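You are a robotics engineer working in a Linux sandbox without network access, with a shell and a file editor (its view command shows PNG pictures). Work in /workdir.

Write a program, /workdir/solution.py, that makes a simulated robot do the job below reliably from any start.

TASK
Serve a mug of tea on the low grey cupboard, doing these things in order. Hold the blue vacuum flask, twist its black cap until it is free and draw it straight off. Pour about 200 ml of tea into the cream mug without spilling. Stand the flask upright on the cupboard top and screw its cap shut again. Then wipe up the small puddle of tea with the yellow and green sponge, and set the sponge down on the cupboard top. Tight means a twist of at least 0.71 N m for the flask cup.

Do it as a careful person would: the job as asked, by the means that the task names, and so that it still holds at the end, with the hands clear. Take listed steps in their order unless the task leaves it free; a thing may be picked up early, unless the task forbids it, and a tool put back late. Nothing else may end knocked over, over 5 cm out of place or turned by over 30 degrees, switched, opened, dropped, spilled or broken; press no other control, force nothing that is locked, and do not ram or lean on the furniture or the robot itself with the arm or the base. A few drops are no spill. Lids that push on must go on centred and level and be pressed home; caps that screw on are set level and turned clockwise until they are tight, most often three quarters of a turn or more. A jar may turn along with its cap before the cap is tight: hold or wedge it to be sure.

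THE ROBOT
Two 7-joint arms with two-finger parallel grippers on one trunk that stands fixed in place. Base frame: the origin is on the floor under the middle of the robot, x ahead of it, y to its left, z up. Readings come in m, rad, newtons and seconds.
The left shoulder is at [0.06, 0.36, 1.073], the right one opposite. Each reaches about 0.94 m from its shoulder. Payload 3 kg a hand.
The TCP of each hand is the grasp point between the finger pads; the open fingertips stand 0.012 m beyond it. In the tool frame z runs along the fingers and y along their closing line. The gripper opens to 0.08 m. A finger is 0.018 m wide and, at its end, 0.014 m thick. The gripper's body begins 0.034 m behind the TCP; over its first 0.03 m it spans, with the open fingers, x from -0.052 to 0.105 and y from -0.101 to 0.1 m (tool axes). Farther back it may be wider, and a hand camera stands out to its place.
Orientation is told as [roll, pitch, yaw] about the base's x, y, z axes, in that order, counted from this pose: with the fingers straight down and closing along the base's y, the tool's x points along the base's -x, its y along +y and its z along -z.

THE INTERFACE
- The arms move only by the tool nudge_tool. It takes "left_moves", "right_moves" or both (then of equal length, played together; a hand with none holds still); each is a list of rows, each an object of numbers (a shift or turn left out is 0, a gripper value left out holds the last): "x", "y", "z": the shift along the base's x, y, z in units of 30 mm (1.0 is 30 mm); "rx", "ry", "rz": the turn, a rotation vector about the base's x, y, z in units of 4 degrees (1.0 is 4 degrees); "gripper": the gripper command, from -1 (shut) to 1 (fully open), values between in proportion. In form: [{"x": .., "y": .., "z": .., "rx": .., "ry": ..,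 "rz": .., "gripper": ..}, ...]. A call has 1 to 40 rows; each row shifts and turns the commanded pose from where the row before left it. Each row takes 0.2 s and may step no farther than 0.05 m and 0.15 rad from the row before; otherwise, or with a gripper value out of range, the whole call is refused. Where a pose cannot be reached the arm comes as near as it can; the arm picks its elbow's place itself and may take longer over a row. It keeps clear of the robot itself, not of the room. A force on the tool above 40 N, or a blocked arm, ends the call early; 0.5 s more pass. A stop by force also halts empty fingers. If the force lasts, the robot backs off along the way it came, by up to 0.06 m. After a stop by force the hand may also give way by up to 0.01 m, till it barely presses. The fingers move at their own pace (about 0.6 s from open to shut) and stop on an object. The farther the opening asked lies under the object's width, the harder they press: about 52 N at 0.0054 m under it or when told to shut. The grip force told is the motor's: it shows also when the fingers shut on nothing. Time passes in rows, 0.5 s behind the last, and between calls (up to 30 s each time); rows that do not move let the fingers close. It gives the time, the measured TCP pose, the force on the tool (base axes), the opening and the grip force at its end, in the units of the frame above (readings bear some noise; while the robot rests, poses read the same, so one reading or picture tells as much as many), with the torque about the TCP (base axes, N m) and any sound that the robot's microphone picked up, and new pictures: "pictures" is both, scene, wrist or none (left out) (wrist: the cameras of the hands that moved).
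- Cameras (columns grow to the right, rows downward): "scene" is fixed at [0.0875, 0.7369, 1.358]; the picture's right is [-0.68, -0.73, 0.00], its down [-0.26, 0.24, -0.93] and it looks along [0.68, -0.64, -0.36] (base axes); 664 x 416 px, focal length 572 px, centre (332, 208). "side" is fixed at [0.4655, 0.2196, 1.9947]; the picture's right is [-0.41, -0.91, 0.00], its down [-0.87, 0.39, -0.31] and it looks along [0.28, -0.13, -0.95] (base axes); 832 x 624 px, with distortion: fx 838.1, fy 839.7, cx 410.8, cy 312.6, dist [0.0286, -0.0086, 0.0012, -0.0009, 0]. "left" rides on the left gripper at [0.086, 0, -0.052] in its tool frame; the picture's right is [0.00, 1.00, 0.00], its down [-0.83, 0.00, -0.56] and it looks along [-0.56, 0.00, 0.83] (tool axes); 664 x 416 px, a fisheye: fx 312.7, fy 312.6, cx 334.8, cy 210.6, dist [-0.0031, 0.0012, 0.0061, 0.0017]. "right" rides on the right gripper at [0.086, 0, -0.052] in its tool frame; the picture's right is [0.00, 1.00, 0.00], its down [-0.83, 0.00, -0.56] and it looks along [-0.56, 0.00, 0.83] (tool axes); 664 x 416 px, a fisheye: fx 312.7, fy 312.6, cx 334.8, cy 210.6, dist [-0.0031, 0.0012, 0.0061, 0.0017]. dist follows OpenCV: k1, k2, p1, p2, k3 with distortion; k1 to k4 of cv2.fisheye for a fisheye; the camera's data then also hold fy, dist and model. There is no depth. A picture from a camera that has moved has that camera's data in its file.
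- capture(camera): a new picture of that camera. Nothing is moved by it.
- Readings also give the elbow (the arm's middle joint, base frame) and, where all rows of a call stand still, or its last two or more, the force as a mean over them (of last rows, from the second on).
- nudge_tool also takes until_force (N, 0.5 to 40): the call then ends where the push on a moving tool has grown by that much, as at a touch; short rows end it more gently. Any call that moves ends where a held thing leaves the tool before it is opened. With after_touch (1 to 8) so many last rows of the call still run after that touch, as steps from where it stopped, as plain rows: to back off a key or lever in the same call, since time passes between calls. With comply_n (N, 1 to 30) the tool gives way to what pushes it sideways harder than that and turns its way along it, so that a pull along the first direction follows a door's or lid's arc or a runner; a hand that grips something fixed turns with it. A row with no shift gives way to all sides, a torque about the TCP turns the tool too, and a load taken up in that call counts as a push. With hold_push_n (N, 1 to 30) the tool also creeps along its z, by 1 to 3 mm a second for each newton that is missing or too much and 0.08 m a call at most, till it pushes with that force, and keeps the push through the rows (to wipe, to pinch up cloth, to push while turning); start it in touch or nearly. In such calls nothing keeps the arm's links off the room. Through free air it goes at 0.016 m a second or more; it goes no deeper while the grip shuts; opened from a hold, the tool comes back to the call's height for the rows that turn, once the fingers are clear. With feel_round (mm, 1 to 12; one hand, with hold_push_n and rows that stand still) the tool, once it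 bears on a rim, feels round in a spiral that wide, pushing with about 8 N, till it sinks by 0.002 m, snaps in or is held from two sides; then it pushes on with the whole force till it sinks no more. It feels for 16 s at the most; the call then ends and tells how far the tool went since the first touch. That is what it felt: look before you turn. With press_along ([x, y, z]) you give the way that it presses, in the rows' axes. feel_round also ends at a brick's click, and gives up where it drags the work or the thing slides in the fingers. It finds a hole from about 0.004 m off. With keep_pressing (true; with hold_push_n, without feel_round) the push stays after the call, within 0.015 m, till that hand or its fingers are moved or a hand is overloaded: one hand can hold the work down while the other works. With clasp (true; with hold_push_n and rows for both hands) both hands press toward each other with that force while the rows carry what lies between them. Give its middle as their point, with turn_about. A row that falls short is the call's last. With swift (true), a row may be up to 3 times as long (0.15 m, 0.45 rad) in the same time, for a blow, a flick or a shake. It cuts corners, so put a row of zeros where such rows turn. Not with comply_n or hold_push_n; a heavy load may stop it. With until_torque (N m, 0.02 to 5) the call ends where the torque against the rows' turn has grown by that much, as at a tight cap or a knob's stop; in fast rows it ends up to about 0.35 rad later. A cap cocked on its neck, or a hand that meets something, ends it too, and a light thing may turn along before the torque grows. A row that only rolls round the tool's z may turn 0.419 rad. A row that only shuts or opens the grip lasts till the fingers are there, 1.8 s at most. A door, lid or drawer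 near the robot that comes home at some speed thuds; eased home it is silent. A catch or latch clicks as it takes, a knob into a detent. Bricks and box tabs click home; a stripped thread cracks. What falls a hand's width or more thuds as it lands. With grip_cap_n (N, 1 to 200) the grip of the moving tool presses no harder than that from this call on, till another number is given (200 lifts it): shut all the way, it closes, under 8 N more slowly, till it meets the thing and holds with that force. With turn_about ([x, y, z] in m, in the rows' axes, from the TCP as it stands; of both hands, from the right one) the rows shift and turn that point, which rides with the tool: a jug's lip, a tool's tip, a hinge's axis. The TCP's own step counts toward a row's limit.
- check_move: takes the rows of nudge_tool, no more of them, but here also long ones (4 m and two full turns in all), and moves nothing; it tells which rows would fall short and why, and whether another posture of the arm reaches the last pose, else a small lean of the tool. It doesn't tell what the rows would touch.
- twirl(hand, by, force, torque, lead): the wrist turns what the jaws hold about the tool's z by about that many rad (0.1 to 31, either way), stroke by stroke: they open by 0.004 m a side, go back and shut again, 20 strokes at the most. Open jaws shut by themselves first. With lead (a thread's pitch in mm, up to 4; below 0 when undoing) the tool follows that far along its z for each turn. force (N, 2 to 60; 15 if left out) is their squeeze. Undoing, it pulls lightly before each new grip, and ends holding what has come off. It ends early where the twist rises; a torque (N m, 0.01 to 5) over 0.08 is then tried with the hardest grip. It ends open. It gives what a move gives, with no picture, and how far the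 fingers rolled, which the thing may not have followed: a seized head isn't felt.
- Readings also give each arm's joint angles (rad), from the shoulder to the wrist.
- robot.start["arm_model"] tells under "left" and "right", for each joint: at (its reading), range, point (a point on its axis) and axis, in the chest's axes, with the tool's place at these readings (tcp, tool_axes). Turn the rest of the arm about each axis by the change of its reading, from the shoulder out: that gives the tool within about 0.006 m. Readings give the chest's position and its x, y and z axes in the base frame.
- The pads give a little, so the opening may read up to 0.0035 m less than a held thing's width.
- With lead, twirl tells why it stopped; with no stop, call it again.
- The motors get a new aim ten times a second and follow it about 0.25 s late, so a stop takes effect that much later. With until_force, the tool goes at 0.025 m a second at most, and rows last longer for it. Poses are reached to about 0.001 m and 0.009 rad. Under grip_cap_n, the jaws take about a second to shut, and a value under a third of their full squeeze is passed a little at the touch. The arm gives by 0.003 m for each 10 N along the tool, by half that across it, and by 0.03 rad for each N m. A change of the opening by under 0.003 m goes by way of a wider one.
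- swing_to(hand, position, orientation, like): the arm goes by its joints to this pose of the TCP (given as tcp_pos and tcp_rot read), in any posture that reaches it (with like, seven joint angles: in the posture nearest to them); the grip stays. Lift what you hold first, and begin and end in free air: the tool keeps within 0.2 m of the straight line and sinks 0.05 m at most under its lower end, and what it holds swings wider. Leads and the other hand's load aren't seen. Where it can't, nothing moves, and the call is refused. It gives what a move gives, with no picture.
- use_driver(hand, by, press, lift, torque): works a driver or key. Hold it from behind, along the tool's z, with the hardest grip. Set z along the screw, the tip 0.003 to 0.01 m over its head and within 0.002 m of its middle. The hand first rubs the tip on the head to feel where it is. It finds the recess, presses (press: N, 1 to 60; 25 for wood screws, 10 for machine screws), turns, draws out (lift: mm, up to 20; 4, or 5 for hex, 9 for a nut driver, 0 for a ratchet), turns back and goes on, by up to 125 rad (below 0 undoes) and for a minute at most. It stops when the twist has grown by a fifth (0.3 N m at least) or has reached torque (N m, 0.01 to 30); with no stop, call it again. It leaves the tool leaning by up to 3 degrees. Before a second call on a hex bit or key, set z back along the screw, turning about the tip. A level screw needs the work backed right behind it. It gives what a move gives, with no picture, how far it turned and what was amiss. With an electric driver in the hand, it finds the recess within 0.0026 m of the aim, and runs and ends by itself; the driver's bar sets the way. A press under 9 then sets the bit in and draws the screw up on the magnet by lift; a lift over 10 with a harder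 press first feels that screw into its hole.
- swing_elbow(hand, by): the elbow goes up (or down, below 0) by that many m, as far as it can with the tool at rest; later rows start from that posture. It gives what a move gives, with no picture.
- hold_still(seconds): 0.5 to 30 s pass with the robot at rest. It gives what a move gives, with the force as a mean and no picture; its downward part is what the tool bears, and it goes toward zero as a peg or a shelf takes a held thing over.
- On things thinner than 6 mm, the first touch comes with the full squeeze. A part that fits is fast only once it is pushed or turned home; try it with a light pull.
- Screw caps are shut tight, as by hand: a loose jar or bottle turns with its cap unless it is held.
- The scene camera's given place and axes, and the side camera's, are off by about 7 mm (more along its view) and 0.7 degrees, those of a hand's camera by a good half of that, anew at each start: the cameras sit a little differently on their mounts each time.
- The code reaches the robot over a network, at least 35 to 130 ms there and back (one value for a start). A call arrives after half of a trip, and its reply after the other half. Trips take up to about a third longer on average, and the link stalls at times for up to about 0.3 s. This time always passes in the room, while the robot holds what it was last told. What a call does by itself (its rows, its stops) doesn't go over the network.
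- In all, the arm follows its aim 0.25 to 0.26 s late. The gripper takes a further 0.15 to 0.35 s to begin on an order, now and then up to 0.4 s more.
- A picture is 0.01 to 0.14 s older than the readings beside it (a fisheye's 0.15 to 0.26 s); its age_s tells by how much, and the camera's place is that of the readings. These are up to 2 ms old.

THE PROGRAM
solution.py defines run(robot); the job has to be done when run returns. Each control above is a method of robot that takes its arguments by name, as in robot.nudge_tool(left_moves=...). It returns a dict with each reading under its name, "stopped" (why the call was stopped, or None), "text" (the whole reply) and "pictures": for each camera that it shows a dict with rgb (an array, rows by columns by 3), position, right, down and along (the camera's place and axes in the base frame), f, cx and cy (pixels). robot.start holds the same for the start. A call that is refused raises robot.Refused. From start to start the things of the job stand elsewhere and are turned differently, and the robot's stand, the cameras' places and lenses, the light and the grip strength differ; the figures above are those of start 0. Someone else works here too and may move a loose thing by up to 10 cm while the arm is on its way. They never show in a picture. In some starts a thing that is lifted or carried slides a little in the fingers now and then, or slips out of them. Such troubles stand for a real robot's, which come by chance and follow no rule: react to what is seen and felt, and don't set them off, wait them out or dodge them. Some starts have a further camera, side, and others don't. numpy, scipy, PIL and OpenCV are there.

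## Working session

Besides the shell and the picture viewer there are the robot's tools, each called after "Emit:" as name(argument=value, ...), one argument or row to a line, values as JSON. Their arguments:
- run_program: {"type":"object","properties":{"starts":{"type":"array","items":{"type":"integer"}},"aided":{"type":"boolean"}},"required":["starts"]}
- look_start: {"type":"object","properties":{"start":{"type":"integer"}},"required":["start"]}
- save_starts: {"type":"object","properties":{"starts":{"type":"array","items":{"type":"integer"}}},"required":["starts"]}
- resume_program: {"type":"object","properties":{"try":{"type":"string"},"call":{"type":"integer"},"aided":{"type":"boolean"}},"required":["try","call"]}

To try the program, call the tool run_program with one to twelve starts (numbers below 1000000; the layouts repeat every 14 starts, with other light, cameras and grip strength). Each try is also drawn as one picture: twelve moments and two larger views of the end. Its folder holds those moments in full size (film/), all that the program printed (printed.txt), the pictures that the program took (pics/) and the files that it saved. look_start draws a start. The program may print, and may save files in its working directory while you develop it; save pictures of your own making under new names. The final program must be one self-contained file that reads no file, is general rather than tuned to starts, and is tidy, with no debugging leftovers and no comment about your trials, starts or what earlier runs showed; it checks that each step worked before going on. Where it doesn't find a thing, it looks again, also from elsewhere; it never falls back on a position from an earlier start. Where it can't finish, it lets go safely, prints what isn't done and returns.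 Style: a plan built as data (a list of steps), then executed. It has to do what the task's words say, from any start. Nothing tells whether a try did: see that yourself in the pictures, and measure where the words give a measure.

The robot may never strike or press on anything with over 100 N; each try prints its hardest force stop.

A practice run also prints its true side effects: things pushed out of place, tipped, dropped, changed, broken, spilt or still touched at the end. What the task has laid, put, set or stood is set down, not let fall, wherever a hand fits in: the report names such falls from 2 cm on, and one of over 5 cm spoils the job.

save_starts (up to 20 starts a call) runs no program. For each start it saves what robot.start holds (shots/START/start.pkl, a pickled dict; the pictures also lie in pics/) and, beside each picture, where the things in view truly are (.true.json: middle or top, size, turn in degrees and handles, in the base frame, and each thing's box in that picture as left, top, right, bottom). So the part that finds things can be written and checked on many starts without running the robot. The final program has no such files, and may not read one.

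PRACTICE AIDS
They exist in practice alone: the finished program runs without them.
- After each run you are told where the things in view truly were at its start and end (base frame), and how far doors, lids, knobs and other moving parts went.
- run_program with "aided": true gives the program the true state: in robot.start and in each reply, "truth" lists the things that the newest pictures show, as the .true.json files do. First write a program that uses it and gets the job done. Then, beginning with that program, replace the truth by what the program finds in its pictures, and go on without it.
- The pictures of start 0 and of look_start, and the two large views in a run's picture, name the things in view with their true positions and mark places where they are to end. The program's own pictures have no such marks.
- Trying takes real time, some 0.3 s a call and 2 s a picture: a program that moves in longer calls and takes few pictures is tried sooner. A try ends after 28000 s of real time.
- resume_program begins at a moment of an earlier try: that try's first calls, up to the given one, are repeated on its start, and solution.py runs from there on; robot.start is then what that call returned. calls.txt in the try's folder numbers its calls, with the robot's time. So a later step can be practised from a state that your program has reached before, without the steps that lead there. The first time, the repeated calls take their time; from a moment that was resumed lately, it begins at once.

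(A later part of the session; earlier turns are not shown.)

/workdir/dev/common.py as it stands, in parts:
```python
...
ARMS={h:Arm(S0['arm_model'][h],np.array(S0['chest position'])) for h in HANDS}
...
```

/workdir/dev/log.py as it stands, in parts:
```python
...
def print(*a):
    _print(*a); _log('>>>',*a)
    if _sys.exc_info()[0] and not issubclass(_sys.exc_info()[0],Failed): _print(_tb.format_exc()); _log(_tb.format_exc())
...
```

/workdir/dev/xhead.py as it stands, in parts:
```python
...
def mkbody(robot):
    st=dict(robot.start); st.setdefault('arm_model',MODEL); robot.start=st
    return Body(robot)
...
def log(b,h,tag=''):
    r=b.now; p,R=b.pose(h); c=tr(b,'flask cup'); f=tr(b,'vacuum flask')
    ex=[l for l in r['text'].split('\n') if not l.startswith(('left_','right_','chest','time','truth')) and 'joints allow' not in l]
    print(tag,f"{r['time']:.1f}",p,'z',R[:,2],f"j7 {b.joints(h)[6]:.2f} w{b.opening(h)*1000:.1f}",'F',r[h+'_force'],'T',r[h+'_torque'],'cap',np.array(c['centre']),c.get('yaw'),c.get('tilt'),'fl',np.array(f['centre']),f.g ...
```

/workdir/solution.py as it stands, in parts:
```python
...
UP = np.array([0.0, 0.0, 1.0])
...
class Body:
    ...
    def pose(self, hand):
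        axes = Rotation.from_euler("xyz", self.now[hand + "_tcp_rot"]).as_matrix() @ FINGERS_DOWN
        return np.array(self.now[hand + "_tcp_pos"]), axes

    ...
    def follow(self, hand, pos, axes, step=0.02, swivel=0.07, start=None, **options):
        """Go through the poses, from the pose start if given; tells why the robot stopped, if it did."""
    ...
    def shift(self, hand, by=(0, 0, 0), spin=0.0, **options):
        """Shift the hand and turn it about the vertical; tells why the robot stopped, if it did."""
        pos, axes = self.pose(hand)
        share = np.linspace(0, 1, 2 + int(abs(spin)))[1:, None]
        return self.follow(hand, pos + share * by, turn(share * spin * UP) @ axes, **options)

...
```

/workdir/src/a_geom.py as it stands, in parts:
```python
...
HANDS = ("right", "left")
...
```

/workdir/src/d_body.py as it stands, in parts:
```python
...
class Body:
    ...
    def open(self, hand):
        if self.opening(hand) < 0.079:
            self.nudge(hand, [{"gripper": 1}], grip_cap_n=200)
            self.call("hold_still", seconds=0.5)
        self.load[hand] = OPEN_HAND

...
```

```bash
cd /workdir; for s in 1 8; do echo "=== $s"; grep -n -A14 "== stand the flask where" runs/014_start$s/log.txt | cut -c1-230 | head -50; done; echo; grep -n "plan_station" runs/014_*/log.txt; grep -h "grip_cap nudge\|undo_cap" runs/014_start5/log.txt | cut -c1-220
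```

```text
=== 1
37:== stand the flask where both hands reach it
38-40 56s carry_flask nudge r [ 0.724 -0.11   0.968] j-2.5 w72.6 F[ 0.2  0.5 -8.1] Tz0.02 vacuum @[37  0  3] t0
39-41 59s carry_flask nudge r [ 0.677 -0.096  0.983] j-2.5 w72.6 F[ 1.  -1.7 -8.1] Tz-0.05 vacuum @[37  0  5] t3 stopped in row 10 (right hand): the force on the tool changed by as mu
40-42 61s set_flask_do hold_ r [ 0.677 -0.096  0.983] j-2.5 w72.6 F[ 0.37 -0.93 -7.58] Tz0.01 vacuum @[37  0  5] t3
41-43 63s set_flask_do nudge r [ 0.677 -0.095  0.966] j-2.5 w72.6 F[ 0.8  0.3 -5.5] Tz-0.01 vacuum @[37  0  5] t3 stopped in row 8 (right hand): the force on the tool changed by as muc
42-44 64s set_flask_do hold_ r [ 0.678 -0.095  0.966] j-2.5 w72.6 F[-0.09  0.3  -5.38] Tz0.01 vacuum @[37  0  5] t3
43-45 65s set_flask_do nudge r [ 0.677 -0.095  0.966] j-2.5 w72.6 F[ 0.  -0.4 -4.6] Tz-0.03 vacuum @[37  0  5] t3
44-46 67s set_flask_do hold_ r [ 0.677 -0.095  0.966] j-2.5 w72.6 F[-0.06  0.26 -5.6 ] Tz-0.02 vacuum @[37  0  5] t3
45-47 68s set_flask_do nudge r [ 0.678 -0.095  0.966] j-2.5 w72.6 F[-0.1 -0.2 -1.7] Tz0.03 vacuum @[37  0  5] t3
46-48 69s set_flask_do hold_ r [ 0.678 -0.095  0.966] j-2.5 w72.6 F[-0.12  0.62 -0.85] Tz-0.02 vacuum @[37  0  5] t3
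47-49 71s set_flask_do nudge r [ 0.678 -0.095  0.966] j-2.5 w80.1 F[-0.1   0.38 -1.  ] Tz0.03 MOVED vacuum flask [ 0.678 -0.09   0.928]->[ 0.679 -0.084  0.927]
48-51 74s close_on_fla nudge r [ 0.672 -0.137  0.963] j-2.5 w80.1 F[ 0.2 -0.7  0. ] Tz0.0
49-    refine_flask [ 0.679 -0.083  0.799] err [ 0  1 -1] 0.58
50-54 78s close_on_fla nudge r [ 0.679 -0.087  0.963] j-2.5 w80.1 F[-0.2  1.5  0.1] Tz0.0
51-55 79s close_on_fla nudge r [ 0.679 -0.087  0.963] j-2.5 w72.4 F[-0.54  0.16  0.1 ] Tz-0.02 vacuum @[37  1  3] t0
--
53:== stand the flask where both hands reach it
54-57 81s carry_flask nudge r [ 0.679 -0.086  0.969] j-2.5 w72.4 F[ 1.1 -0.2 -7.4] Tz-0.02 vacuum @[36  0  3] t0
55-58 82s carry_flask nudge r [ 0.681 -0.086  0.976] j-2.5 w72.4 F[-0.3  0.4 -8.7] Tz0.01 vacuum @[37  0  2] t1 stopped in row 3 (right hand): the force on the tool changed by as muc
56-59 84s set_flask_do hold_ r [ 0.681 -0.087  0.975] j-2.5 w72.4 F[-0.06 -0.04 -7.95] Tz0.0 vacuum @[36  0  3] t1
57-60 86s set_flask_do nudge r [ 0.681 -0.086  0.963] j-2.5 w72.4 F[ 0.  -0.2 -5.4] Tz0.02 vacuum @[36  0  3] t0 stopped in row 7 (right hand): the force on the tool changed by as muc
58-61 87s set_flask_do hold_ r [ 0.681 -0.086  0.963] j-2.5 w72.4 F[ 0.17  0.13 -5.11] Tz-0.01 vacuum @[36  0  3] t0
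59-62 88s set_flask_do nudge r [ 0.68  -0.086  0.963] j-2.5 w72.4 F[-0.1  0.6 -3.4] Tz-0.01 vacuum @[36  0  2] t0
60-63 90s set_flask_do hold_ r [ 0.68  -0.086  0.963] j-2.5 w72.4 F[ 0.55  0.32 -2.  ] Tz0.02 vacuum @[36  0  2] t0
61-64 90s set_flask_do nudge r [ 0.68  -0.086  0.963] j-2.5 w72.4 F[ 0.1 -0.4 -1.3] Tz0.01 vacuum @[36  0  2] t0
62-65 92s set_flask_do hold_ r [ 0.68  -0.086  0.963] j-2.5 w72.4 F[ 0.32 -0.08 -1.01] Tz-0.01 vacuum @[36  0  2] t0
63-66 94s set_flask_do nudge r [ 0.68  -0.086  0.963] j-2.5 w80.2 F[-0.08 -0.01 -1.25] Tz-0.02
64-68 96s close_on_fla nudge r [ 0.676 -0.125  0.962] j-2.5 w80.2 F[-0.6  0.2 -0.5] Tz-0.01
65-    refine_flask [ 0.68  -0.083  0.799] err [ 0  1 -1] 0.53
66-71 100s close_on_fla nudge r [ 0.68  -0.088  0.963] j-2.5 w80.2 F[ 1.  -0.9  0.9] Tz0.0
67-72 102s close_on_fla nudge r [ 0.68  -0.088  0.963] j-2.5 w72.2 F[-0.26  0.03  0.08] Tz-0.01 vacuum @[37  0  4] t0
--
69:== stand the flask where both hands reach it
70-74 104s carry_flask nudge r [ 0.68  -0.088  0.967] j-2.5 w72.2 F[-0.3 -0.7 -8.3] Tz0.0 vacuum @[36  0  4] t0
71-75 105s carry_flask nudge r [ 0.68  -0.087  0.977] j-2.5 w72.2 F[-0.3 -0.3 -8.4] Tz0.01 vacuum @[37  0  4] t0 stopped in row 3 (right hand): the force on the tool changed by as muc
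72-76 107s set_flask_do hold_ r [ 0.68  -0.087  0.977] j-2.5 w72.2 F[-0.32  0.05 -8.14] Tz-0.01 vacuum @[37  1  3] t0
73-77 109s set_flask_do nudge r [ 0.68  -0.088  0.964] j-2.5 w72.2 F[-0.4 -0.3 -5.1] Tz-0.02 vacuum @[37  0  4] t0 stopped in row 7 (right hand): the force on the tool changed by as muc
74-78 110s set_flask_do hold_ r [ 0.679 -0.087  0.964] j-2.5 w72.2 F[ 0.28 -0.17 -5.18] Tz-0.01 vacuum @[36  0  3] t0
75-79 111s set_flask_do nudge r [ 0.679 -0.087  0.964] j-2.5 w72.2 F[ 0.7 -0.8 -3.5] Tz0.0 vacuum @[36  0  4] t0
76-80 113s set_flask_do hold_ r [ 0.679 -0.087  0.963] j-2.5 w72.2 F[ 0.51 -0.83 -1.2 ] Tz0.02 vacuum @[36  0  4] t0
77-81 114s set_flask_do nudge r [ 0.679 -0.087  0.964] j-2.5 w80.0 F[ 0.36 -0.09 -1.08] Tz0.0
78-83 117s close_on_fla nudge r [ 0.675 -0.126  0.962] j-2.5 w80.0 F[ 0.5 -0.4  0.2] Tz0.01
79-    refine_flask [ 0.681 -0.083  0.799] err [ 1  1 -1] 0.53
80-86 120s close_on_fla nudge r [ 0.681 -0.087  0.965] j-2.5 w80.0 F[-0.2  0.4  0.7] Tz-0.03
81-87 122s close_on_fla nudge r [ 0.681 -0.087  0.965] j-2.5 w72.5 F[-0.53  0.44 -0.02] Tz-0.02 vacuum @[38  0  3] t0
82->>> could not stand the flask where both hands reach it: the flask has slipped or met something
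83:== stand the flask where both hands reach it
84-89 124s carry_flask nudge r [ 0.681 -0.087  0.968] j-2.5 w72.4 F[ 0.1 -0.5 -7.2] Tz0.0 vacuum @[39  0  3] t0
85-90 125s carry_flask nudge r [ 0.679 -0.086  0.98 ] j-2.5 w72.4 F[-0.8  0.3 -8.4] Tz0.04 vacuum @[38  0  2] t1 stopped in row 3 (right hand): the force on the tool changed by as muc
86-91 127s set_flask_do hold_ r [ 0.68  -0.086  0.98 ] j-2.5 w72.4 F[-0.05  0.08 -8.3 ] Tz0.03 vacuum @[39  0  2] t1
=== 8
35:== stand the flask where both hands reach it
36-37 48s carry_flask nudge l [ 0.829 -0.068  0.967] j-2.4 w72.4 F[-0.2 -0.3 -7.9] Tz-0.03 vacuum @[38  0  2] t0
37-38 51s carry_flask nudge l [ 0.795 -0.083  0.985] j-2.3 w72.0 F[-0.1 -0.6 -7.7] Tz0.03 vacuum @[39  0  3] t1 stopped in row 10 (left hand): the force on the tool changed by as muc
38-39 53s set_flask_do hold_ l [ 0.796 -0.083  0.985] j-2.3 w72.0 F[-0.28  0.09 -7.86] Tz0.01 vacuum @[39  0  3] t1
39-40 55s set_flask_do nudge l [ 0.795 -0.084  0.966] j-2.3 w72.0 F[ 0.7 -0.5 -5.7] Tz0.0 vacuum @[39  0  2] t1 stopped in row 9 (left hand): the force on the tool changed by as much
40-41 57s set_flask_do hold_ l [ 0.795 -0.084  0.966] j-2.3 w72.0 F[-0.03 -0.25 -5.29] Tz-0.04 vacuum @[39  0  2] t1
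41-42 57s set_flask_do nudge l [ 0.795 -0.084  0.966] j-2.3 w72.0 F[ 0.2 -0.7 -5.7] Tz-0.03 vacuum @[39  0  2] t1
42-43 59s set_flask_do hold_ l [ 0.795 -0.084  0.966] j-2.3 w72.0 F[ 0.07 -0.43 -5.25] Tz-0.02 vacuum @[39  0  2] t1
43-44 60s set_flask_do nudge l [ 0.795 -0.084  0.966] j-2.3 w72.0 F[-1.5 -0.6 -0.7] Tz-0.02 vacuum @[39  0  3] t1
44-45 61s set_flask_do hold_ l [ 0.795 -0.084  0.966] j-2.3 w72.0 F[-1.02 -0.05  1.94] Tz0.01 vacuum @[39  0  3] t1
45-46 62s set_flask_do nudge l [ 0.795 -0.084  0.966] j-2.3 w72.0 F[-0.8  0.1  0.5] Tz-0.02 vacuum @[39  0  3] t1
46-47 64s set_flask_do hold_ l [ 0.795 -0.084  0.966] j-2.3 w72.0 F[-0.76 -0.17  0.37] Tz0.0 vacuum @[39  0  3] t1
47-48 66s set_flask_do nudge l [ 0.795 -0.084  0.966] j-2.3 w79.9 F[-0.41 -0.22 -0.91] Tz0.01
48-50 68s close_on_fla nudge l [ 0.785 -0.044  0.963] j-2.4 w79.9 F[ 0.3 -0.4  0.8] Tz0.03
49-    refine_flask [ 0.794 -0.086  0.799] err [ 0  1 -1] 0.54
--
53:== stand the flask where both hands reach it
54-56 75s carry_flask nudge l [ 0.793 -0.083  0.966] j-2.3 w71.7 F[-1.5  0.8 -7.7] Tz0.03 vacuum @[37  0  5] t1
55-57 77s carry_flask nudge l [ 0.794 -0.083  0.976] j-2.3 w71.7 F[-0.4  0.9 -7.8] Tz0.0 vacuum @[36  0  5] t0 stopped in row 2 (left hand): the force on the tool changed by as much
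56-58 78s set_flask_do hold_ l [ 0.794 -0.083  0.975] j-2.3 w71.7 F[ 0.3   0.24 -7.49] Tz-0.03 vacuum @[36 -1  5] t0
57-59 80s set_flask_do nudge l [ 0.794 -0.083  0.963] j-2.3 w71.7 F[ 0.6 -0.1 -5.7] Tz-0.01 vacuum @[36  0  5] t0 stopped in row 6 (left hand): the force on the tool changed by as much
58-60 82s set_flask_do hold_ l [ 0.794 -0.083  0.963] j-2.3 w71.7 F[-0.22 -0.42 -5.03] Tz0.01 vacuum @[36  0  5] t0
59-61 82s set_flask_do nudge l [ 0.794 -0.084  0.963] j-2.3 w71.7 F[ 0.3  0.7 -2.1] Tz0.04 vacuum @[36  0  5] t0
60-62 84s set_flask_do hold_ l [ 0.794 -0.084  0.963] j-2.3 w71.7 F[ 0.46  0.24 -1.26] Tz0.0 vacuum @[37  0  5] t0
61-63 86s set_flask_do nudge l [ 0.794 -0.084  0.964] j-2.3 w80.1 F[-0.29  0.11 -0.86] Tz-0.02
62-65 89s close_on_fla nudge l [ 0.783 -0.045  0.962] j-2.4 w80.1 F[0.6 0.2 0.4] Tz0.0
63-    refine_flask [ 0.794 -0.087  0.799] err [-1  1 -1] 0.53
64-68 92s close_on_fla nudge l [ 0.793 -0.084  0.963] j-2.3 w80.1 F[-0.5  0.6  0.4] Tz0.04
65-69 94s close_on_fla nudge l [ 0.793 -0.084  0.962] j-2.3 w72.0 F[ 0.8  -0.18  0.15] Tz0.01 vacuum @[35  0  4] t0
66->>> could not stand the flask where both hands reach it: the flask has slipped or met something
67:== stand the flask where both hands reach it
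68-71 96s carry_flask nudge l [ 0.794 -0.085  0.968] j-2.3 w72.0 F[ 0.5 -0.1 -7.1] Tz-0.02 vacuum @[36  0  5] t0
69-72 97s carry_flask nudge l [ 0.793 -0.084  0.977] j-2.3 w72.0 F[ 0.3  0.  -9.1] Tz0.0 vacuum @[36  0  5] t0 stopped in row 3 (left hand): the force on the tool changed by as much
70-73 99s set_flask_do hold_ l [ 0.793 -0.084  0.977] j-2.3 w72.0 F[ 0.19  0.18 -7.93] Tz0.0 vacuum @[36  0  4] t0
71-74 101s set_flask_do nudge l [ 0.793 -0.084  0.963] j-2.3 w72.0 F[ 0.4  0.7 -5.5] Tz-0.01 vacuum @[36  0  4] t0 stopped in row 7 (left hand): the force on the tool changed by as much
72-75 102s set_flask_do hold_ l [ 0.793 -0.084  0.963] j-2.3 w72.0 F[-0.04  0.31 -5.09] Tz0.0 vacuum @[36  0  4] t0
73-76 103s set_flask_do nudge l [ 0.793 -0.084  0.963] j-2.3 w72.0 F[ 0.   0.7 -5.7] Tz0.01 vacuum @[36  0  4] t0
74-77 104s set_flask_do hold_ l [ 0.793 -0.084  0.963] j-2.3 w72.0 F[-0.04  0.3  -5.2 ] Tz-0.01 vacuum @[36  0  4] t0
75-78 105s set_flask_do nudge l [ 0.793 -0.084  0.963] j-2.3 w72.0 F[-1.   2.  -3.3] Tz-0.01 vacuum @[35  0  4] t0
76-79 107s set_flask_do hold_ l [ 0.793 -0.084  0.963] j-2.3 w72.0 F[-0.82  0.62 -1.51] Tz-0.02 vacuum @[35  0  4] t0
77-80 108s set_flask_do nudge l [ 0.793 -0.084  0.963] j-2.3 w72.0 F[-0.3  0.5  2.7] Tz0.01 vacuum @[36  0  4] t0
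78-81 109s set_flask_do hold_ l [ 0.793 -0.084  0.963] j-2.3 w72.0 F[-0.23  0.36  2.76] Tz-0.01 vacuum @[36  0  4] t0
79-82 110s set_flask_do nudge l [ 0.792 -0.083  0.963] j-2.3 w72.0 F[1.4 0.1 0.1] Tz0.04 vacuum @[36 -1  5] t0
80-83 112s set_flask_do hold_ l [ 0.792 -0.083  0.963] j-2.3 w72.0 F[ 1.51 -0.8   0.17] Tz0.03 vacuum @[36 -1  5] t0
81-84 113s set_flask_do nudge l [ 0.792 -0.083  0.963] j-2.3 w80.2 F[ 0.2  -0.04 -0.71] Tz-0.02
--
87:== stand the flask where both hands reach it
88-92 123s carry_flask nudge l [ 0.792 -0.083  0.967] j-2.3 w71.8 F[ 0.8  0.4 -8.3] Tz0.0 vacuum @[37  0  4] t0
89-93 124s carry_flask nudge l [ 0.792 -0.082  0.98 ] j-2.3 w71.8 F[ 0.1 -0.2 -8. ] Tz0.02 vacuum @[37  0  5] t0 stopped in row 4 (left hand): the force on the tool changed by as much
90-94 126s set_flask_do hold_ l [ 0.793 -0.082  0.979] j-2.3 w71.8 F[-0.08  0.35 -8.12] Tz0.02 vacuum @[36  0  5] t0

runs/014_start0/log.txt:16:    plan_station left grasp az -75 spot [ 0.722 -0.249  0.802] az -75 cost 4.7 3.8s
runs/014_start1/log.txt:16:    plan_station right grasp az 75 spot [ 0.641 -0.08   0.802] az 90 cost 4.1 5.1s
runs/014_start137/log.txt:16:    plan_station left grasp az -90 spot [ 0.727 -0.116  0.805] az -90 cost 2.5 3.7s
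runs/014_start151/log.txt:16:    plan_station left grasp az -75 spot [ 0.73  -0.118  0.805] az -75 cost 2.5 3.1s
runs/014_start5/log.txt:16:    plan_station right grasp az 90 spot [0.642 0.268 0.81 ] az 75 cost 7.2 3.7s
runs/014_start8/log.txt:17:    plan_station left grasp az -60 spot [ 0.762 -0.104  0.798] az -90 cost 7.3 4.4s
62 107s grip_cap nudge l [0.642 0.27  1.044] j-1.0 w80.0 F[ 0.3 -0.7 -0.2] Tz0.0
63 109s grip_cap nudge l [0.641 0.27  1.044] j-1.0 w71.1 F[-0.67 -0.02 -0.08] Tz0.04 flask c@[-1  0 12] t0 y-67.0
66 112s grip_cap nudge l [0.641 0.27  1.044] j-1.0 w71.1 F[-0.1  1.9  2.3] Tz-0.02 flask c@[-2  0 12] t0 y-67.0
67 116s undo_cap nudge l [0.641 0.269 1.044] j-0.5 w71.1 F[-0.3 -0.2  0.1] Tz-0.14 flask c@[-2  0 12] t0 y-38.0
68 120s undo_cap nudge l [0.642 0.268 1.046] j2.0 w71.1 F[ 0.8 -2.8 -0.5] Tz-0.02 flask c@[-1  0 12] t0 y105.0
69 121s grip_cap nudge l [0.641 0.269 1.046] j2.0 w79.9 F[ 0.64 -1.01 -0.37] Tz0.03
71 124s grip_cap nudge l [0.642 0.269 1.046] j1.4 w79.9 F[ 0.3 -0.7  0.7] Tz0.0
72 126s grip_cap nudge l [0.642 0.269 1.046] j1.4 w72.8 F[ 0.89 -0.65  0.08] Tz0.04 flask c@[ 0  0 12] t0 y105.0
75 129s grip_cap nudge l [0.642 0.269 1.046] j1.4 w72.8 F[ 1.7 -1.6 -0.1] Tz0.0 flask c@[ 0  0 12] t0 y105.0
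76 132s undo_cap nudge l [0.642 0.268 1.047] j2.1 w72.8 F[-1.9 -2.6  2.2] Tz-0.01 flask c@[ 1  0 12] t0 y-179.0 left hand out of reach, approached as far as the arm can: row 10 (row 
82 138s grip_cap nudge l [0.644 0.27  1.042] j2.1 w80.0 F[ 0.6 -0.3  0. ] Tz0.03 left hand out of reach, approached as far as the arm can: row 1 (row 1
83 140s grip_cap nudge l [0.643 0.269 1.042] j2.1 w72.8 F[-1.71 -2.19  0.3 ] Tz0.0 flask c@[-1  0  7] t0 y-180.0
86 143s grip_cap nudge l [0.642 0.269 1.042] j2.1 w72.8 F[ 1.5 -2.   0.7] Tz0.06 flask c@[0 0 7] t0 y-180.0
87 146s undo_cap nudge l [0.642 0.269 1.042] j2.1 w72.8 F[ 1.9 -1.9  0.5] Tz0.0 flask c@[-1 -1  7] t0 y-180.0
88 147s undo_cap nudge l [0.642 0.269 1.042] j2.1 w72.8 F[ 2.7 -1.7  0.4] Tz0.01 flask c@[-1 -1  7] t0 y-180.0 left hand out of reach, approached as far as the arm can: row 1 (row 1
89 148s grip_cap nudge l [0.642 0.269 1.042] j2.1 w79.9 F[ 0.84 -0.62 -0.08] Tz-0.03
91 151s grip_cap nudge l [0.642 0.269 1.04 ] j1.6 w79.9 F[-1.1  0.   0.1] Tz0.01
92 153s grip_cap nudge l [0.642 0.269 1.04 ] j1.6 w73.4 F[-0.35 -0.02  0.22] Tz0.04 flask c@[0 0 5] t0 y-180.0
95 156s grip_cap nudge l [0.642 0.269 1.04 ] j1.6 w73.4 F[ 0.4 -0.8 -2.6] Tz0.04 flask c@[0 0 5] t0 y-180.0
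96 158s undo_cap nudge l [0.642 0.269 1.041] j2.1 w73.4 F[-1.9 -1.1 -2.9] Tz-0.05 flask c@[0 0 6] t0 y-150.0 left hand out of reach, approached as far as the arm can: row 5 (row 5
102 166s grip_cap nudge l [0.643 0.27  1.043] j2.1 w80.2 F[-0.5 -0.3 -0.3] Tz0.0 left hand out of reach, approached as far as the arm can: row 1 (row 1
103 168s grip_cap nudge l [0.643 0.27  1.043] j2.1 w73.0 F[-0.88 -0.41  0.08] Tz0.04 flask c@[0 0 7] t0 y-150.0
106 171s grip_cap nudge l [0.643 0.27  1.043] j2.1 w73.0 F[-1.   0.1  0.6] Tz-0.02 flask c@[0 0 7] t0 y-150.0
107 174s undo_cap nudge l [0.643 0.27  1.043] j2.1 w73.0 F[-1.3 -0.1  0.9] Tz-0.03 flask c@[0 0 7] t0 y-150.0
108 175s undo_cap nudge l [0.643 0.27  1.043] j2.1 w73.0 F[-1.3  0.1  1.2] Tz0.03 flask c@[0 0 7] t0 y-150.0 left hand out of reach, approached as far as the arm can: row 1 (row 1
109 176s grip_cap nudge l [0.643 0.271 1.043] j2.1 w80.2 F[-0.18 -0.6   0.27] Tz0.02
111 179s grip_cap nudge l [0.643 0.271 1.042] j1.6 w80.2 F[ 0.8 -0.4 -0.9] Tz0.06
112 180s grip_cap nudge l [0.643 0.271 1.042] j1.6 w72.9 F[-1.03 -0.37  0.21] Tz0.0 flask c@[1 0 6] t1 y-150.0
115 184s grip_cap nudge l [0.643 0.271 1.042] j1.6 w72.9 F[-1.7  0.5 -0.6] Tz-0.01 flask c@[1 0 6] t1 y-150.0
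116 185s undo_cap nudge l [0.643 0.271 1.042] j2.1 w72.9 F[-2.  -0.6  0.1] Tz-0.04 flask c@[1 1 6] t1 y-120.0 left hand out of reach, approached as far as the arm can: row 5 (row 5
122 192s grip_cap nudge l [0.642 0.27  1.043] j2.1 w80.0 F[0.7 0.  0.9] Tz-0.01 left hand out of reach, approached as far as the arm can: row 1 (row 1
123 193s grip_cap nudge l [0.642 0.27  1.043] j2.1 w73.3 F[0.77 0.67 0.01] Tz0.01 flask c@[1 0 5] t0 y-120.0
126 196s grip_cap nudge l [0.642 0.27  1.043] j2.1 w73.3 F[ 0.7  0.5 -0.6] Tz0.02 flask c@[1 0 5] t0 y-120.0
127 200s undo_cap nudge l [0.642 0.27  1.043] j2.1 w73.3 F[0.5 0.5 0.5] Tz-0.01 flask c@[1 0 5] t0 y-120.0
128 201s undo_cap nudge l [0.642 0.27  1.043] j2.1 w73.3 F[-0.4  0.4  0.2] Tz0.04 flask c@[1 0 5] t0 y-120.0 left hand out of reach, approached as far as the arm can: row 1 (row 1
129 202s grip_cap nudge l [0.642 0.27  1.043] j2.1 w79.9 F[0.2  0.07 0.07] Tz0.01
131 204s grip_cap nudge l [0.642 0.27  1.043] j1.6 w79.9 F[ 0.3  0.3 -0.6] Tz0.0
132 206s grip_cap nudge l [0.642 0.27  1.043] j1.6 w72.7 F[0.58 0.05 0.17] Tz-0.01 flask c@[1 0 5] t0 y-120.0
135 209s grip_cap nudge l [0.642 0.27  1.043] j1.6 w72.7 F[ 0.9  0.3 -0.6] Tz-0.01 flask c@[1 0 4] t0 y-120.0
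136 211s undo_cap nudge l [0.643 0.27  1.043] j2.1 w72.7 F[-0.2 -0.8  0.8] Tz0.05 flask c@[1 1 4] t0 y-90.0 left hand out of reach, approached as far as the arm can: row 5 (row 5
142 218s grip_cap nudge l [0.641 0.269 1.043] j2.1 w79.8 F[ 0.9  0.1 -0.3] Tz-0.02 left hand out of reach, approached as far as the arm can: row 1 (row 1
143 220s grip_cap nudge l [0.642 0.269 1.042] j2.1 w72.4 F[0.73 1.11 0.58] Tz-0.03 flask c@[ 1 -1  2] t1 y-90.0
146 223s grip_cap nudge l [0.642 0.27  1.043] j2.1 w72.4 F[-0.1  0.2  1. ] Tz0.0 flask c@[1 0 2] t1 y-90.0
147 226s undo_cap nudge l [0.642 0.27  1.043] j2.1 w72.4 F[-0.6 -1.5  0.4] Tz0.01 flask c@[1 0 2] t1 y-90.0
148 227s undo_cap nudge l [0.642 0.271 1.043] j2.1 w72.4 F[ 0.4 -1.5  0. ] Tz0.0 flask c@[1 0 2] t1 y-90.0 left hand out of reach, approached as far as the arm can: row 1 (row 1
149 228s grip_cap nudge l [0.642 0.271 1.043] j2.1 w80.2 F[-0.06 -0.25  0.15] Tz0.01
151 231s grip_cap nudge l [0.642 0.27  1.042] j1.6 w80.2 F[0.5 0.4 0.1] Tz0.01
152 233s grip_cap nudge l [0.643 0.27  1.043] j1.6 w71.4 F[0.4  0.19 0.41] Tz0.02 flask c@[1 0 2] t1 y-89.0
155 236s grip_cap nudge l [0.643 0.27  1.043] j1.6 w71.4 F[ 0.2  0.  -0.2] Tz-0.05 flask c@[1 0 2] t1 y-89.0
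156 237s undo_cap nudge l [0.643 0.27  1.043] j2.1 w71.4 F[ 1.  -0.2  0.5] Tz-0.02 flask c@[0 0 2] t1 y-59.0 left hand out of reach, approached as far as the arm can: row 5 (row 5
```

```bash
cd /workdir; cat dev/common.py dev/ed.py dev/p5.py; sed -n '/== look at the puddle/,$p' runs/014_start5/log.txt | cut -c1-200 | head -40; cat runs/014_start5/printed.txt | tail -40
```

```text
import pickle,json,glob,sys,time
for f in sorted(glob.glob('/workdir/src/[a-z]_*.py')): exec(compile(open(f).read(),f,'exec'))
np.set_printoptions(precision=3,suppress=True,linewidth=180)
def truth(i):
    T={}
    for f in glob.glob(f'/workdir/shots/{i%14}/pics/*.true.json'):
        for t in json.load(open(f))['things']: T[t['name']]=t
    return T
S0=pickle.load(open('/workdir/shots/0/start.pkl','rb'))
ARMS={h:Arm(S0['arm_model'][h],np.array(S0['chest position'])) for h in HANDS}
def sponge_yaw(t):
    c=np.array(t['corners'])[:,:2]; e=[c[1]-c[0],c[2]-c[1]]; e=max(e,key=norm); return np.arctan2(e[1],e[0])
def true_scene(T):
    top=np.array(T['low cupboard top']['top'])+[0.005,0,0]
    f=lambda n:np.r_[T[n]['centre'][:2],0.8]
    return Scene(top,0.0,f('vacuum flask'),f('mug')-0.019*heading(np.radians(T['mug']['yaw'])),np.radians(T['mug']['yaw']),f('sponge'),sponge_yaw(T['sponge']),top+[-0.08,0.092,0]+np.vstack([ring(0.04,12),ring(0.02,6)])*[1.15,0.9,1])
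A='/workdir/src/a_geom.py'; B='/workdir/src/b_plan.py'; C='/workdir/src/c_vision.py'; D='/workdir/src/d_body.py'; E='/workdir/src/e_job.py'; F='/workdir/src/f_run.py'
def sub(path, old, new, count=1):
    s=open(path).read()
    assert s.count(old)>=1, (path, old)
    if count==1: assert s.count(old)==1, (path, old, s.count(old))
    open(path,'w').write(s.replace(old,new))
def between(path, a, b, new):
    s=open(path).read(); i=s.index(a); j=s.index(b,i)
    open(path,'w').write(s[:i]+new+s[j:])
exec(open('common.py').read())
rng=np.random.default_rng(int(sys.argv[1]))
for i in map(int,sys.argv[2:]):
    out=[]
    for k in range(8):
        sc=true_scene(truth(i)); n=lambda s:np.r_[rng.normal(size=2)*s,0]; z=rng.normal()*.004*UP+[-.003,0,0]
        sc=replace(sc,top=sc.top+z+n(.004)+[-.008,0,0],top_yaw=rng.normal()*.008,flask=sc.flask+z+n(.002),mug=sc.mug+z+n(.003),handle=sc.handle+rng.normal()*.06,sponge=sc.sponge+z+n(.003),puddle=sc.puddle+z+n(.003))
        st=plan_station(sc,ARMS)
        out.append(f'{st.holder[0]}({st.spot[0]:.2f},{st.spot[1]:.2f}){st.cost:.1f}' if st else 'NONE')
    print(i,*out,flush=True)
== look at the puddle
278 626s go swing r [0.62  0.087 1.115] j-1.6 w80.1 F[-0.8 -0.1 -0.4] Tz0.03
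279 628s go swing r [ 0.577 -0.109  1.202] j-0.8 w80.1 F[-0.6 -0.3 -0.4] Tz0.0
280 630s go swing r [ 0.5   -0.36   1.282] j0.0 w80.1 F[0.  0.9 0. ] Tz-0.01
281 632s take_viewpoi swing l [0.62  0.25  1.192] j0.0 w80.1 F[-0.1 -0.7 -0.4] Tz0.02
282 633s take_viewpoi swing l [0.68  0.104 1.077] j0.1 w80.1 F[0.7 0.4 0. ] Tz0.0
283 634s take_viewpoi swing l [0.695 0.097 0.999] j0.1 w80.1 F[ 0.7 -0.4 -0.3] Tz0.03
    find_puddle 571 [0.718 0.091 0.8  ] 0.2s
== look for the sponge
286 638s take_viewpoi swing l [0.796 0.124 1.04 ] j0.1 w80.1 F[ 0.2 -0.9  0.2] Tz0.0
287 639s take_viewpoi swing l [0.853 0.164 1.071] j0.0 w80.1 F[-0.5  0.2 -0.1] Tz-0.01
    find_sponge [0.915 0.151 0.8  ] err [-4 -1  0] 0.68 0.79
== take the sponge
>>> could not take the sponge: there is no way to take it and wipe
== look for the sponge
290 642s take_viewpoi swing l [0.857 0.165 1.07 ] j0.0 w80.1 F[-0.5 -0.6 -0.3] Tz-0.01
    find_sponge [0.915 0.151 0.8  ] err [-4 -1  0] 0.68 0.78
== take the sponge
>>> could not take the sponge: there is no way to take it and wipe
== look for the sponge
293 644s take_viewpoi swing l [0.857 0.165 1.07 ] j0.0 w80.1 F[-0.1  0.1  0.7] Tz0.03
    find_sponge [0.915 0.151 0.8  ] err [-4 -1  0] 0.68 0.77
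== take the sponge
>>> could not take the sponge: there is no way to take it and wipe
== look for the sponge
296 646s take_viewpoi swing l [0.857 0.165 1.07 ] j0.0 w80.1 F[ 0.7 -0.3  0.2] Tz0.04
    find_sponge [0.915 0.151 0.8  ] err [-4 -1  0] 0.68 0.77
== take the sponge
>>> could not take the sponge: there is no way to take it and wipe
== look for the sponge
299 648s take_viewpoi swing l [0.857 0.165 1.07 ] j0.0 w80.1 F[-0.5 -0.3  0.1] Tz0.03
    find_sponge [0.915 0.151 0.8  ] err [-4 -1  0] 0.68 0.78
== take the sponge
>>> could not take the sponge: there is no way to take it and wipe
== draw the hands back
302 652s go swing l [0.776 0.234 1.185] j0.0 w80.1 F[ 0.4 -0.6  0.4] Tz0.01
303 654s go swing l [0.651 0.305 1.26 ] j0.0 w80.1 F[ 1.1 -0.3  0.1] Tz0.04
304 655s go swing l [0.499 0.359 1.281] j-0.0 w80.1 F[ 1.1 -0.2 -0.3] Tz0.02
>>> not done: take the sponge; wipe the puddle; set the sponge down; leave the top dry; draw the hands back
could not twist the cap free: the check says no
could not twist the cap free: the check says no
could not twist the cap free: the check says no
could not twist the cap free: the check says no
210 ml of tea are in the mug
could not take the sponge: there is no way to take it and wipe
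could not take the sponge: there is no way to take it and wipe
could not take the sponge: there is no way to take it and wipe
could not take the sponge: there is no way to take it and wipe
could not take the sponge: there is no way to take it and wipe
not done: take the sponge; wipe the puddle; set the sponge down; leave the top dry; draw the hands back
END calls 304 sim 655s real 2251s
```

```bash
cd /workdir/dev; cat > q1.py <<'E'
exec(open('common.py').read())
for h in HANDS:
    a=ARMS[h]; print(h,a.low,a.high,a.rest); print(a.directions); print(a.points)
E
python q1.py; grep -h "twirl\|grip_cap nudge\|undo_cap" ../runs/014_start137/log.txt ../runs/014_start151/log.txt | cut -c1-260; grep -n "twirl" ../runs/014_start5/log.txt | cut -c1-250; grep -h "out of reach" ../runs/014_start5/calls.txt | head -3; sed -n 70,80p ../runs/014_start5/calls.txt | cut -c1-400
```

```text
right [-2.862 -1.728 -2.862  0.105 -2.862 -0.576 -3.648] [2.862 1.728 2.862 3.037 2.862 3.124 2.077] [ 0.117 -0.012  0.092  1.671  0.001  1.483  0.208]
[[ 0.     0.     1.   ]
 [-0.117  0.993  0.   ]
 [-0.012 -0.001  1.   ]
 [-0.207  0.978 -0.001]
 [ 0.975  0.206 -0.088]
 [-0.207  0.978 -0.   ]
 [ 0.     0.    -1.   ]]
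[[ 0.06  -0.36   1.073]
 [ 0.06  -0.36   1.073]
 [ 0.056 -0.36   1.389]
 [ 0.137 -0.343  1.39 ]
 [ 0.518 -0.263  1.438]
 [ 0.518 -0.263  1.438]
 [ 0.604 -0.244  1.331]]
left [-2.862 -1.728 -2.862  0.105 -2.862 -0.576 -3.648] [2.862 1.728 2.862 3.037 2.862 3.124 2.077] [ 0.116 -0.376  0.122  2.047  0.045  1.469  0.225]
[[ 0.     0.    -1.   ]
 [ 0.116  0.993  0.   ]
 [ 0.365 -0.043 -0.93 ]
 [ 0.227  0.973  0.045]
 [-0.97   0.222  0.102]
 [ 0.223  0.975  0.   ]
 [ 0.     0.     1.   ]]
[[ 0.06   0.36   1.073]
 [ 0.06   0.36   1.073]
 [-0.055  0.373  1.367]
 [ 0.019  0.355  1.397]
 [ 0.399  0.264  1.44 ]
 [ 0.399  0.264  1.44 ]
 [ 0.485  0.244  1.333]]
42 57s grip_cap nudge r [ 0.729 -0.113  1.041] j1.0 w79.9 F[-0.5 -0.1  0. ] Tz0.02
43 59s grip_cap nudge r [ 0.729 -0.114  1.041] j1.0 w72.4 F[-1.1  -0.52 -0.01] Tz0.01 flask c@[-1  0  9] t0 y-94.0
46 63s grip_cap nudge r [ 0.728 -0.114  1.041] j1.0 w72.4 F[ 1.6 -2.2 -0.3] Tz-0.02 flask c@[0 0 9] t0 y-94.0
47 66s undo_cap nudge r [ 0.729 -0.113  1.041] j0.5 w72.3 F[-0.3 -3.  -0.7] Tz-0.41 flask c@[-1  0  9] t0 y-66.0
48 70s undo_cap nudge r [ 0.729 -0.114  1.043] j-1.9 w72.3 F[ 2.2 -2.9 -0.4] Tz-0.05 flask c@[0 0 9] t0 y78.0
49 72s grip_cap nudge r [ 0.728 -0.114  1.043] j-1.9 w80.0 F[ 0.34 -0.72 -0.46] Tz0.02
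51 81s grip_cap nudge r [ 0.728 -0.113  1.043] j2.1 w80.0 F[-0.2  0.2  0. ] Tz0.02
52 83s grip_cap nudge r [ 0.73  -0.114  1.043] j2.1 w72.4 F[1.7  0.05 0.04] Tz-0.06 flask c@[-1  0  9] t0 y78.0
55 86s grip_cap nudge r [ 0.73  -0.114  1.043] j2.1 w72.4 F[ 2.  -0.6  0.3] Tz0.03 flask c@[-1  0  9] t0 y78.0
56 93s undo_cap nudge r [ 0.73  -0.114  1.046] j-2.7 w72.4 F[ 0.3 -3.  -0.6] Tz0.02 flask c@[-1  0  9] t0 y5.0
154 407s screw_cap_sh twirl r [ 0.73  -0.113  1.041] j-1.0 w79.8 F[ 0.33 -0.17  0.08] Tz-0.02 fingers rolled: 6.004 strokes: 5 stopped: the twist at the wrist rose to the torque asked for
41 58s grip_cap nudge r [ 0.728 -0.114  1.042] j1.0 w80.0 F[-0.9  0.5  0. ] Tz-0.01
42 59s grip_cap nudge r [ 0.727 -0.115  1.042] j1.0 w72.7 F[-0.83 -0.5   0.33] Tz0.02 flask c@[-1  1 10] t0 y-95.0
45 62s grip_cap nudge r [ 0.727 -0.115  1.042] j1.0 w72.7 F[-1.7 -0.8  0.4] Tz0.01 flask c@[-1  1 10] t0 y-95.0
46 66s undo_cap nudge r [ 0.727 -0.115  1.042] j0.5 w72.7 F[-3.2 -3.1  1.6] Tz-0.06 flask c@[ 0  0 10] t0 y-66.0
47 70s undo_cap nudge r [ 0.727 -0.115  1.044] j-1.9 w72.7 F[ 2.2 -3.9  0.6] Tz0.01 flask c@[ 0  0 10] t0 y77.0
48 71s grip_cap nudge r [ 0.727 -0.115  1.044] j-1.9 w80.0 F[ 0.28 -1.21  0.15] Tz0.0
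50 80s grip_cap nudge r [ 0.726 -0.115  1.044] j2.1 w80.0 F[-0.2 -0.7  0.1] Tz0.04
51 82s grip_cap nudge r [ 0.727 -0.116  1.043] j2.1 w72.3 F[ 0.73 -0.24  0.16] Tz-0.01 flask c@[0 1 9] t0 y77.0
54 85s grip_cap nudge r [ 0.727 -0.116  1.043] j2.1 w72.3 F[ 1.2 -0.1 -0.2] Tz0.01 flask c@[0 1 9] t0 y77.0
55 92s undo_cap nudge r [ 0.727 -0.115  1.047] j-2.7 w72.3 F[ 0.1 -0.1 -1. ] Tz0.01 flask c@[0 0 9] t0 y4.0
265:261 603s screw_cap_sh twirl l [0.639 0.27  1.044] j-2.0 w80.0 F[-0.11 -0.06  0.03] Tz-0.01 fingers rolled: 5.603 strokes: 4 stopped: the twist at the wrist rose to the torque asked for
70 122.1 s hold_still
71 123.8 s nudge_tool
72 125.6 s nudge_tool
73 126.7 s hold_still
74 127.8 s hold_still
75 128.6 s nudge_tool
76 131.8 s nudge_tool
77 133.3 s nudge_tool
78 134.3 s nudge_tool
79 135.4 s hold_still
80 136.2 s nudge_tool
```

```bash
cd /workdir; cat dev/xhead.py; sed -n 36,60p runs/014_start1/calls.txt; ls runs/014_start1; grep -n "stopped" runs/009_start8/printed.txt | head
```

```text
# ---- experiment helpers
np.set_printoptions(precision=4,suppress=True,linewidth=220)
def mkbody(robot):
    st=dict(robot.start); st.setdefault('arm_model',MODEL); robot.start=st
    return Body(robot)
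def tr(b,n):
    for t in b.now.get('truth',[]):
        if t['name']==n: return t
    return dict(centre=[0,0,0],yaw=None,tilt=None)
def log(b,h,tag=''):
    r=b.now; p,R=b.pose(h); c=tr(b,'flask cup'); f=tr(b,'vacuum flask')
    ex=[l for l in r['text'].split('\n') if not l.startswith(('left_','right_','chest','time','truth')) and 'joints allow' not in l]
    print(tag,f"{r['time']:.1f}",p,'z',R[:,2],f"j7 {b.joints(h)[6]:.2f} w{b.opening(h)*1000:.1f}",'F',r[h+'_force'],'T',r[h+'_torque'],'cap',np.array(c['centre']),c.get('yaw'),c.get('tilt'),'fl',np.array(f['centre']),f.get('yaw'),f.get('tilt'),*[e[:100] for e in ex])
36 49.8 s capture
37 52.0 s nudge_tool
38 53.7 s nudge_tool
39 54.7 s hold_still
40 55.9 s nudge_tool
41 59.3 s nudge_tool
42 60.9 s hold_still
43 62.9 s nudge_tool
44 64.5 s hold_still
45 65.2 s nudge_tool
46 66.8 s hold_still
47 67.5 s nudge_tool
48 69.1 s hold_still
49 70.9 s nudge_tool
50 71.9 s hold_still
51 73.7 s nudge_tool
52 74.7 s hold_still
53 74.8 s capture
54 77.8 s nudge_tool
55 78.9 s nudge_tool
56 80.0 s hold_still
57 81.2 s nudge_tool
58 82.4 s nudge_tool
59 84.0 s hold_still
60 85.9 s nudge_tool
calls.txt
film
film.png
log.txt
pics
printed.txt
shots.pkl
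solution.py
```

```bash
cd /workdir; cat > dev/x20.py <<'E'
def run(robot):
    b=mkbody(robot); h='right'
    p0,R=b.pose(h); p0=p0.copy()
    b.shift(h,0.006*UP,step=0.003); log(b,h,'lift')
    for step in (0.02,0.003):
        for thr in (3,4,5,6):
            res=[]
            for goal in ([0,0,0.018],[-0.03,0,0.018],[0,0,0.018],[0,0,0.007]):
                s=b.follow(h,p0+goal,R,step=step,until_force=thr)
                res.append((s or 'ok')[:14]+str(b.now[h+'_force']))
                if s:
                    if thr==4: print(b.now['text'][-600:] if 0 else s)
                    b.follow(h,p0+goal,R,step=0.004)
            print(step,thr,res); log(b,h)
E
cat src/[a-f]_*.py dev/model.py dev/xhead.py dev/x20.py > solution.py
```

```text
(no output)
```

Emit:
resume_program(
  try="014_start1",
  call=56,
  aided=true,
)

```text
start 1: the program ran to its end; ended at 145 s after 40 calls; force stops 0; side effects: flask is still touched; sponge was laid on the spill, not wiped over it; picture: runs/015_start1/film.png
truly, at the start (base frame, m): vacuum flask middle [0.726, -0.107, 0.926], turned -136.0 degrees; mug middle [0.802, -0.349, 0.847], turned 151.0 degrees; low cupboard top top [0.795, 0.0, 0.8], turned -90.0 degrees; sponge middle [0.833, 0.214, 0.816]; flask cup middle [0.726, -0.107, 1.032], turned -136.0 degrees
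truly, at the end (base frame, m): vacuum flask middle [0.68, -0.084, 0.933], turned -127.0 degrees; mug middle [0.802, -0.349, 0.847], turned 151.0 degrees; low cupboard top top [0.795, 0.0, 0.8], turned -90.0 degrees; sponge middle [0.833, 0.214, 0.816]; flask cup middle [0.681, -0.084, 1.038], turned -127.0 degrees
0 w72.1 F [-0.1, 0.1, -7.2] T [-0.04, 0.02, 0.02] cap [ 0.678 -0.082  1.039] -127.0 0 fl [ 0.678 -0.082  0.934] -127.0 0
stopped in row 2 (right hand): the force on the tool changed by as much as was asked; the commanded pose now lies on the row's line, as far along as the tool got
0.02 4 ['ok[-0.3, 0.4, -7.2]', 'stopped in row[0.1, -0.4, -7.7]', 'ok[-0.1, 0.0, -7.4]', 'ok[0.0, 0.3, -8.3]']
 97.1 [ 0.6798 -0.0872  0.9702] z [0.1153 0.9933 0.0067] j7 -2.50 w72.1 F [0.0, 0.3, -8.3] T [-0.03, -0.03, 0.01] cap [ 0.68  -0.084  1.039] -127.0 0 fl [ 0.68  -0.084  0.934] -127.0 0
0.02 5 ['ok[-0.1, 0.2, -8.9]', 'stopped in row[0.8, -0.2, -8.1]', 'ok[0.2, 0.0, -6.9]', 'ok[0.6, 0.6, -7.9]']
 103.9 [ 0.6792 -0.0871  0.9683] z [0.1094 0.994  0.0016] j7 -2.50 w72.1 F [0.6, 0.6, -7.9] T [-0.06, -0.01, -0.01] cap [ 0.68  -0.084  1.038] -127.0 0 fl [ 0.679 -0.084  0.932] -127.0 0
0.02 6 ['ok[0.2, -0.6, -7.3]', 'ok[-0.1, -0.5, -8.3]', 'ok[-1.5, 0.9, -7.1]', 'ok[-0.2, -0.5, -8.0]']
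 109.6 [ 0.6788 -0.0862  0.9691] z [0.1114 0.9938 0.0026] j7 -2.50 w72.1 F [-0.2, -0.5, -8.0] T [0.02, 0.0, -0.01] cap [ 0.679 -0.083  1.038] -127.0 0 fl [ 0.679 -0.083  0.933] -127.0 0
0.003 3 ['ok[0.0, -0.1, -7.6]', 'ok[0.2, 0.5, -7.8]', 'stopped in row[0.0, 0.5, -7.3]', 'ok[0.1, -0.1, -7.3]']
 119.5 [ 0.6789 -0.0867  0.9681] z [ 0.1175  0.9931 -0.0008] j7 -2.51 w72.1 F [0.1, -0.1, -7.3] T [0.0, 0.01, -0.02] cap [ 0.679 -0.083  1.037] -127.0 0 fl [ 0.679 -0.084  0.932] -127.0 0
stopped in row 5 (right hand): the force on the tool changed by as much as was asked; the commanded pose now lies on the row's line, as far along as the tool got
0.003 4 ['ok[0.7, 0.1, -7.0]', 'stopped in row[-0.3, 0.2, -7.6]', 'ok[-0.5, 0.5, -7.9]', 'ok[-0.1, -0.5, -7.2]']
 128.3 [ 0.6782 -0.0864  0.9693] z [0.1154 0.9933 0.0018] j7 -2.50 w72.1 F [-0.1, -0.5, -7.2] T [-0.01, 0.03, -0.01] cap [ 0.679 -0.083  1.038] -127.0 0 fl [ 0.678 -0.083  0.933] -127.0 0
0.003 5 ['ok[-0.1, -0.4, -7.6]', 'ok[-0.4, 0.1, -8.2]', 'ok[-0.1, 0.0, -8.4]', 'ok[-0.8, 0.2, -7.7]']
 136.5 [ 0.6781 -0.0871  0.9689] z [0.1143 0.9934 0.0044] j7 -2.51 w72.1 F [-0.8, 0.2, -7.7] T [-0.04, -0.02, -0.04] cap [ 0.679 -0.084  1.038] -127.0 0 fl [ 0.679 -0.084  0.933] -127.0 0
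0.003 6 ['ok[1.0, 0.6, -7.7]', 'ok[-0.2, 0.3, -6.7]', 'ok[0.6, 0.4, -7.6]', 'ok[0.1, -0.3, -7.3]']
 144.7 [ 0.6796 -0.0867  0.9689] z [0.1153 0.9933 0.0068] j7 -2.50 w72.1 F [0.1, -0.3, -7.3] T [-0.03, 0.0, 0.02] cap [ 0.681 -0.084  1.038] -127.0 0 fl [ 0.68  -0.084  0.933] -127.0 0
```

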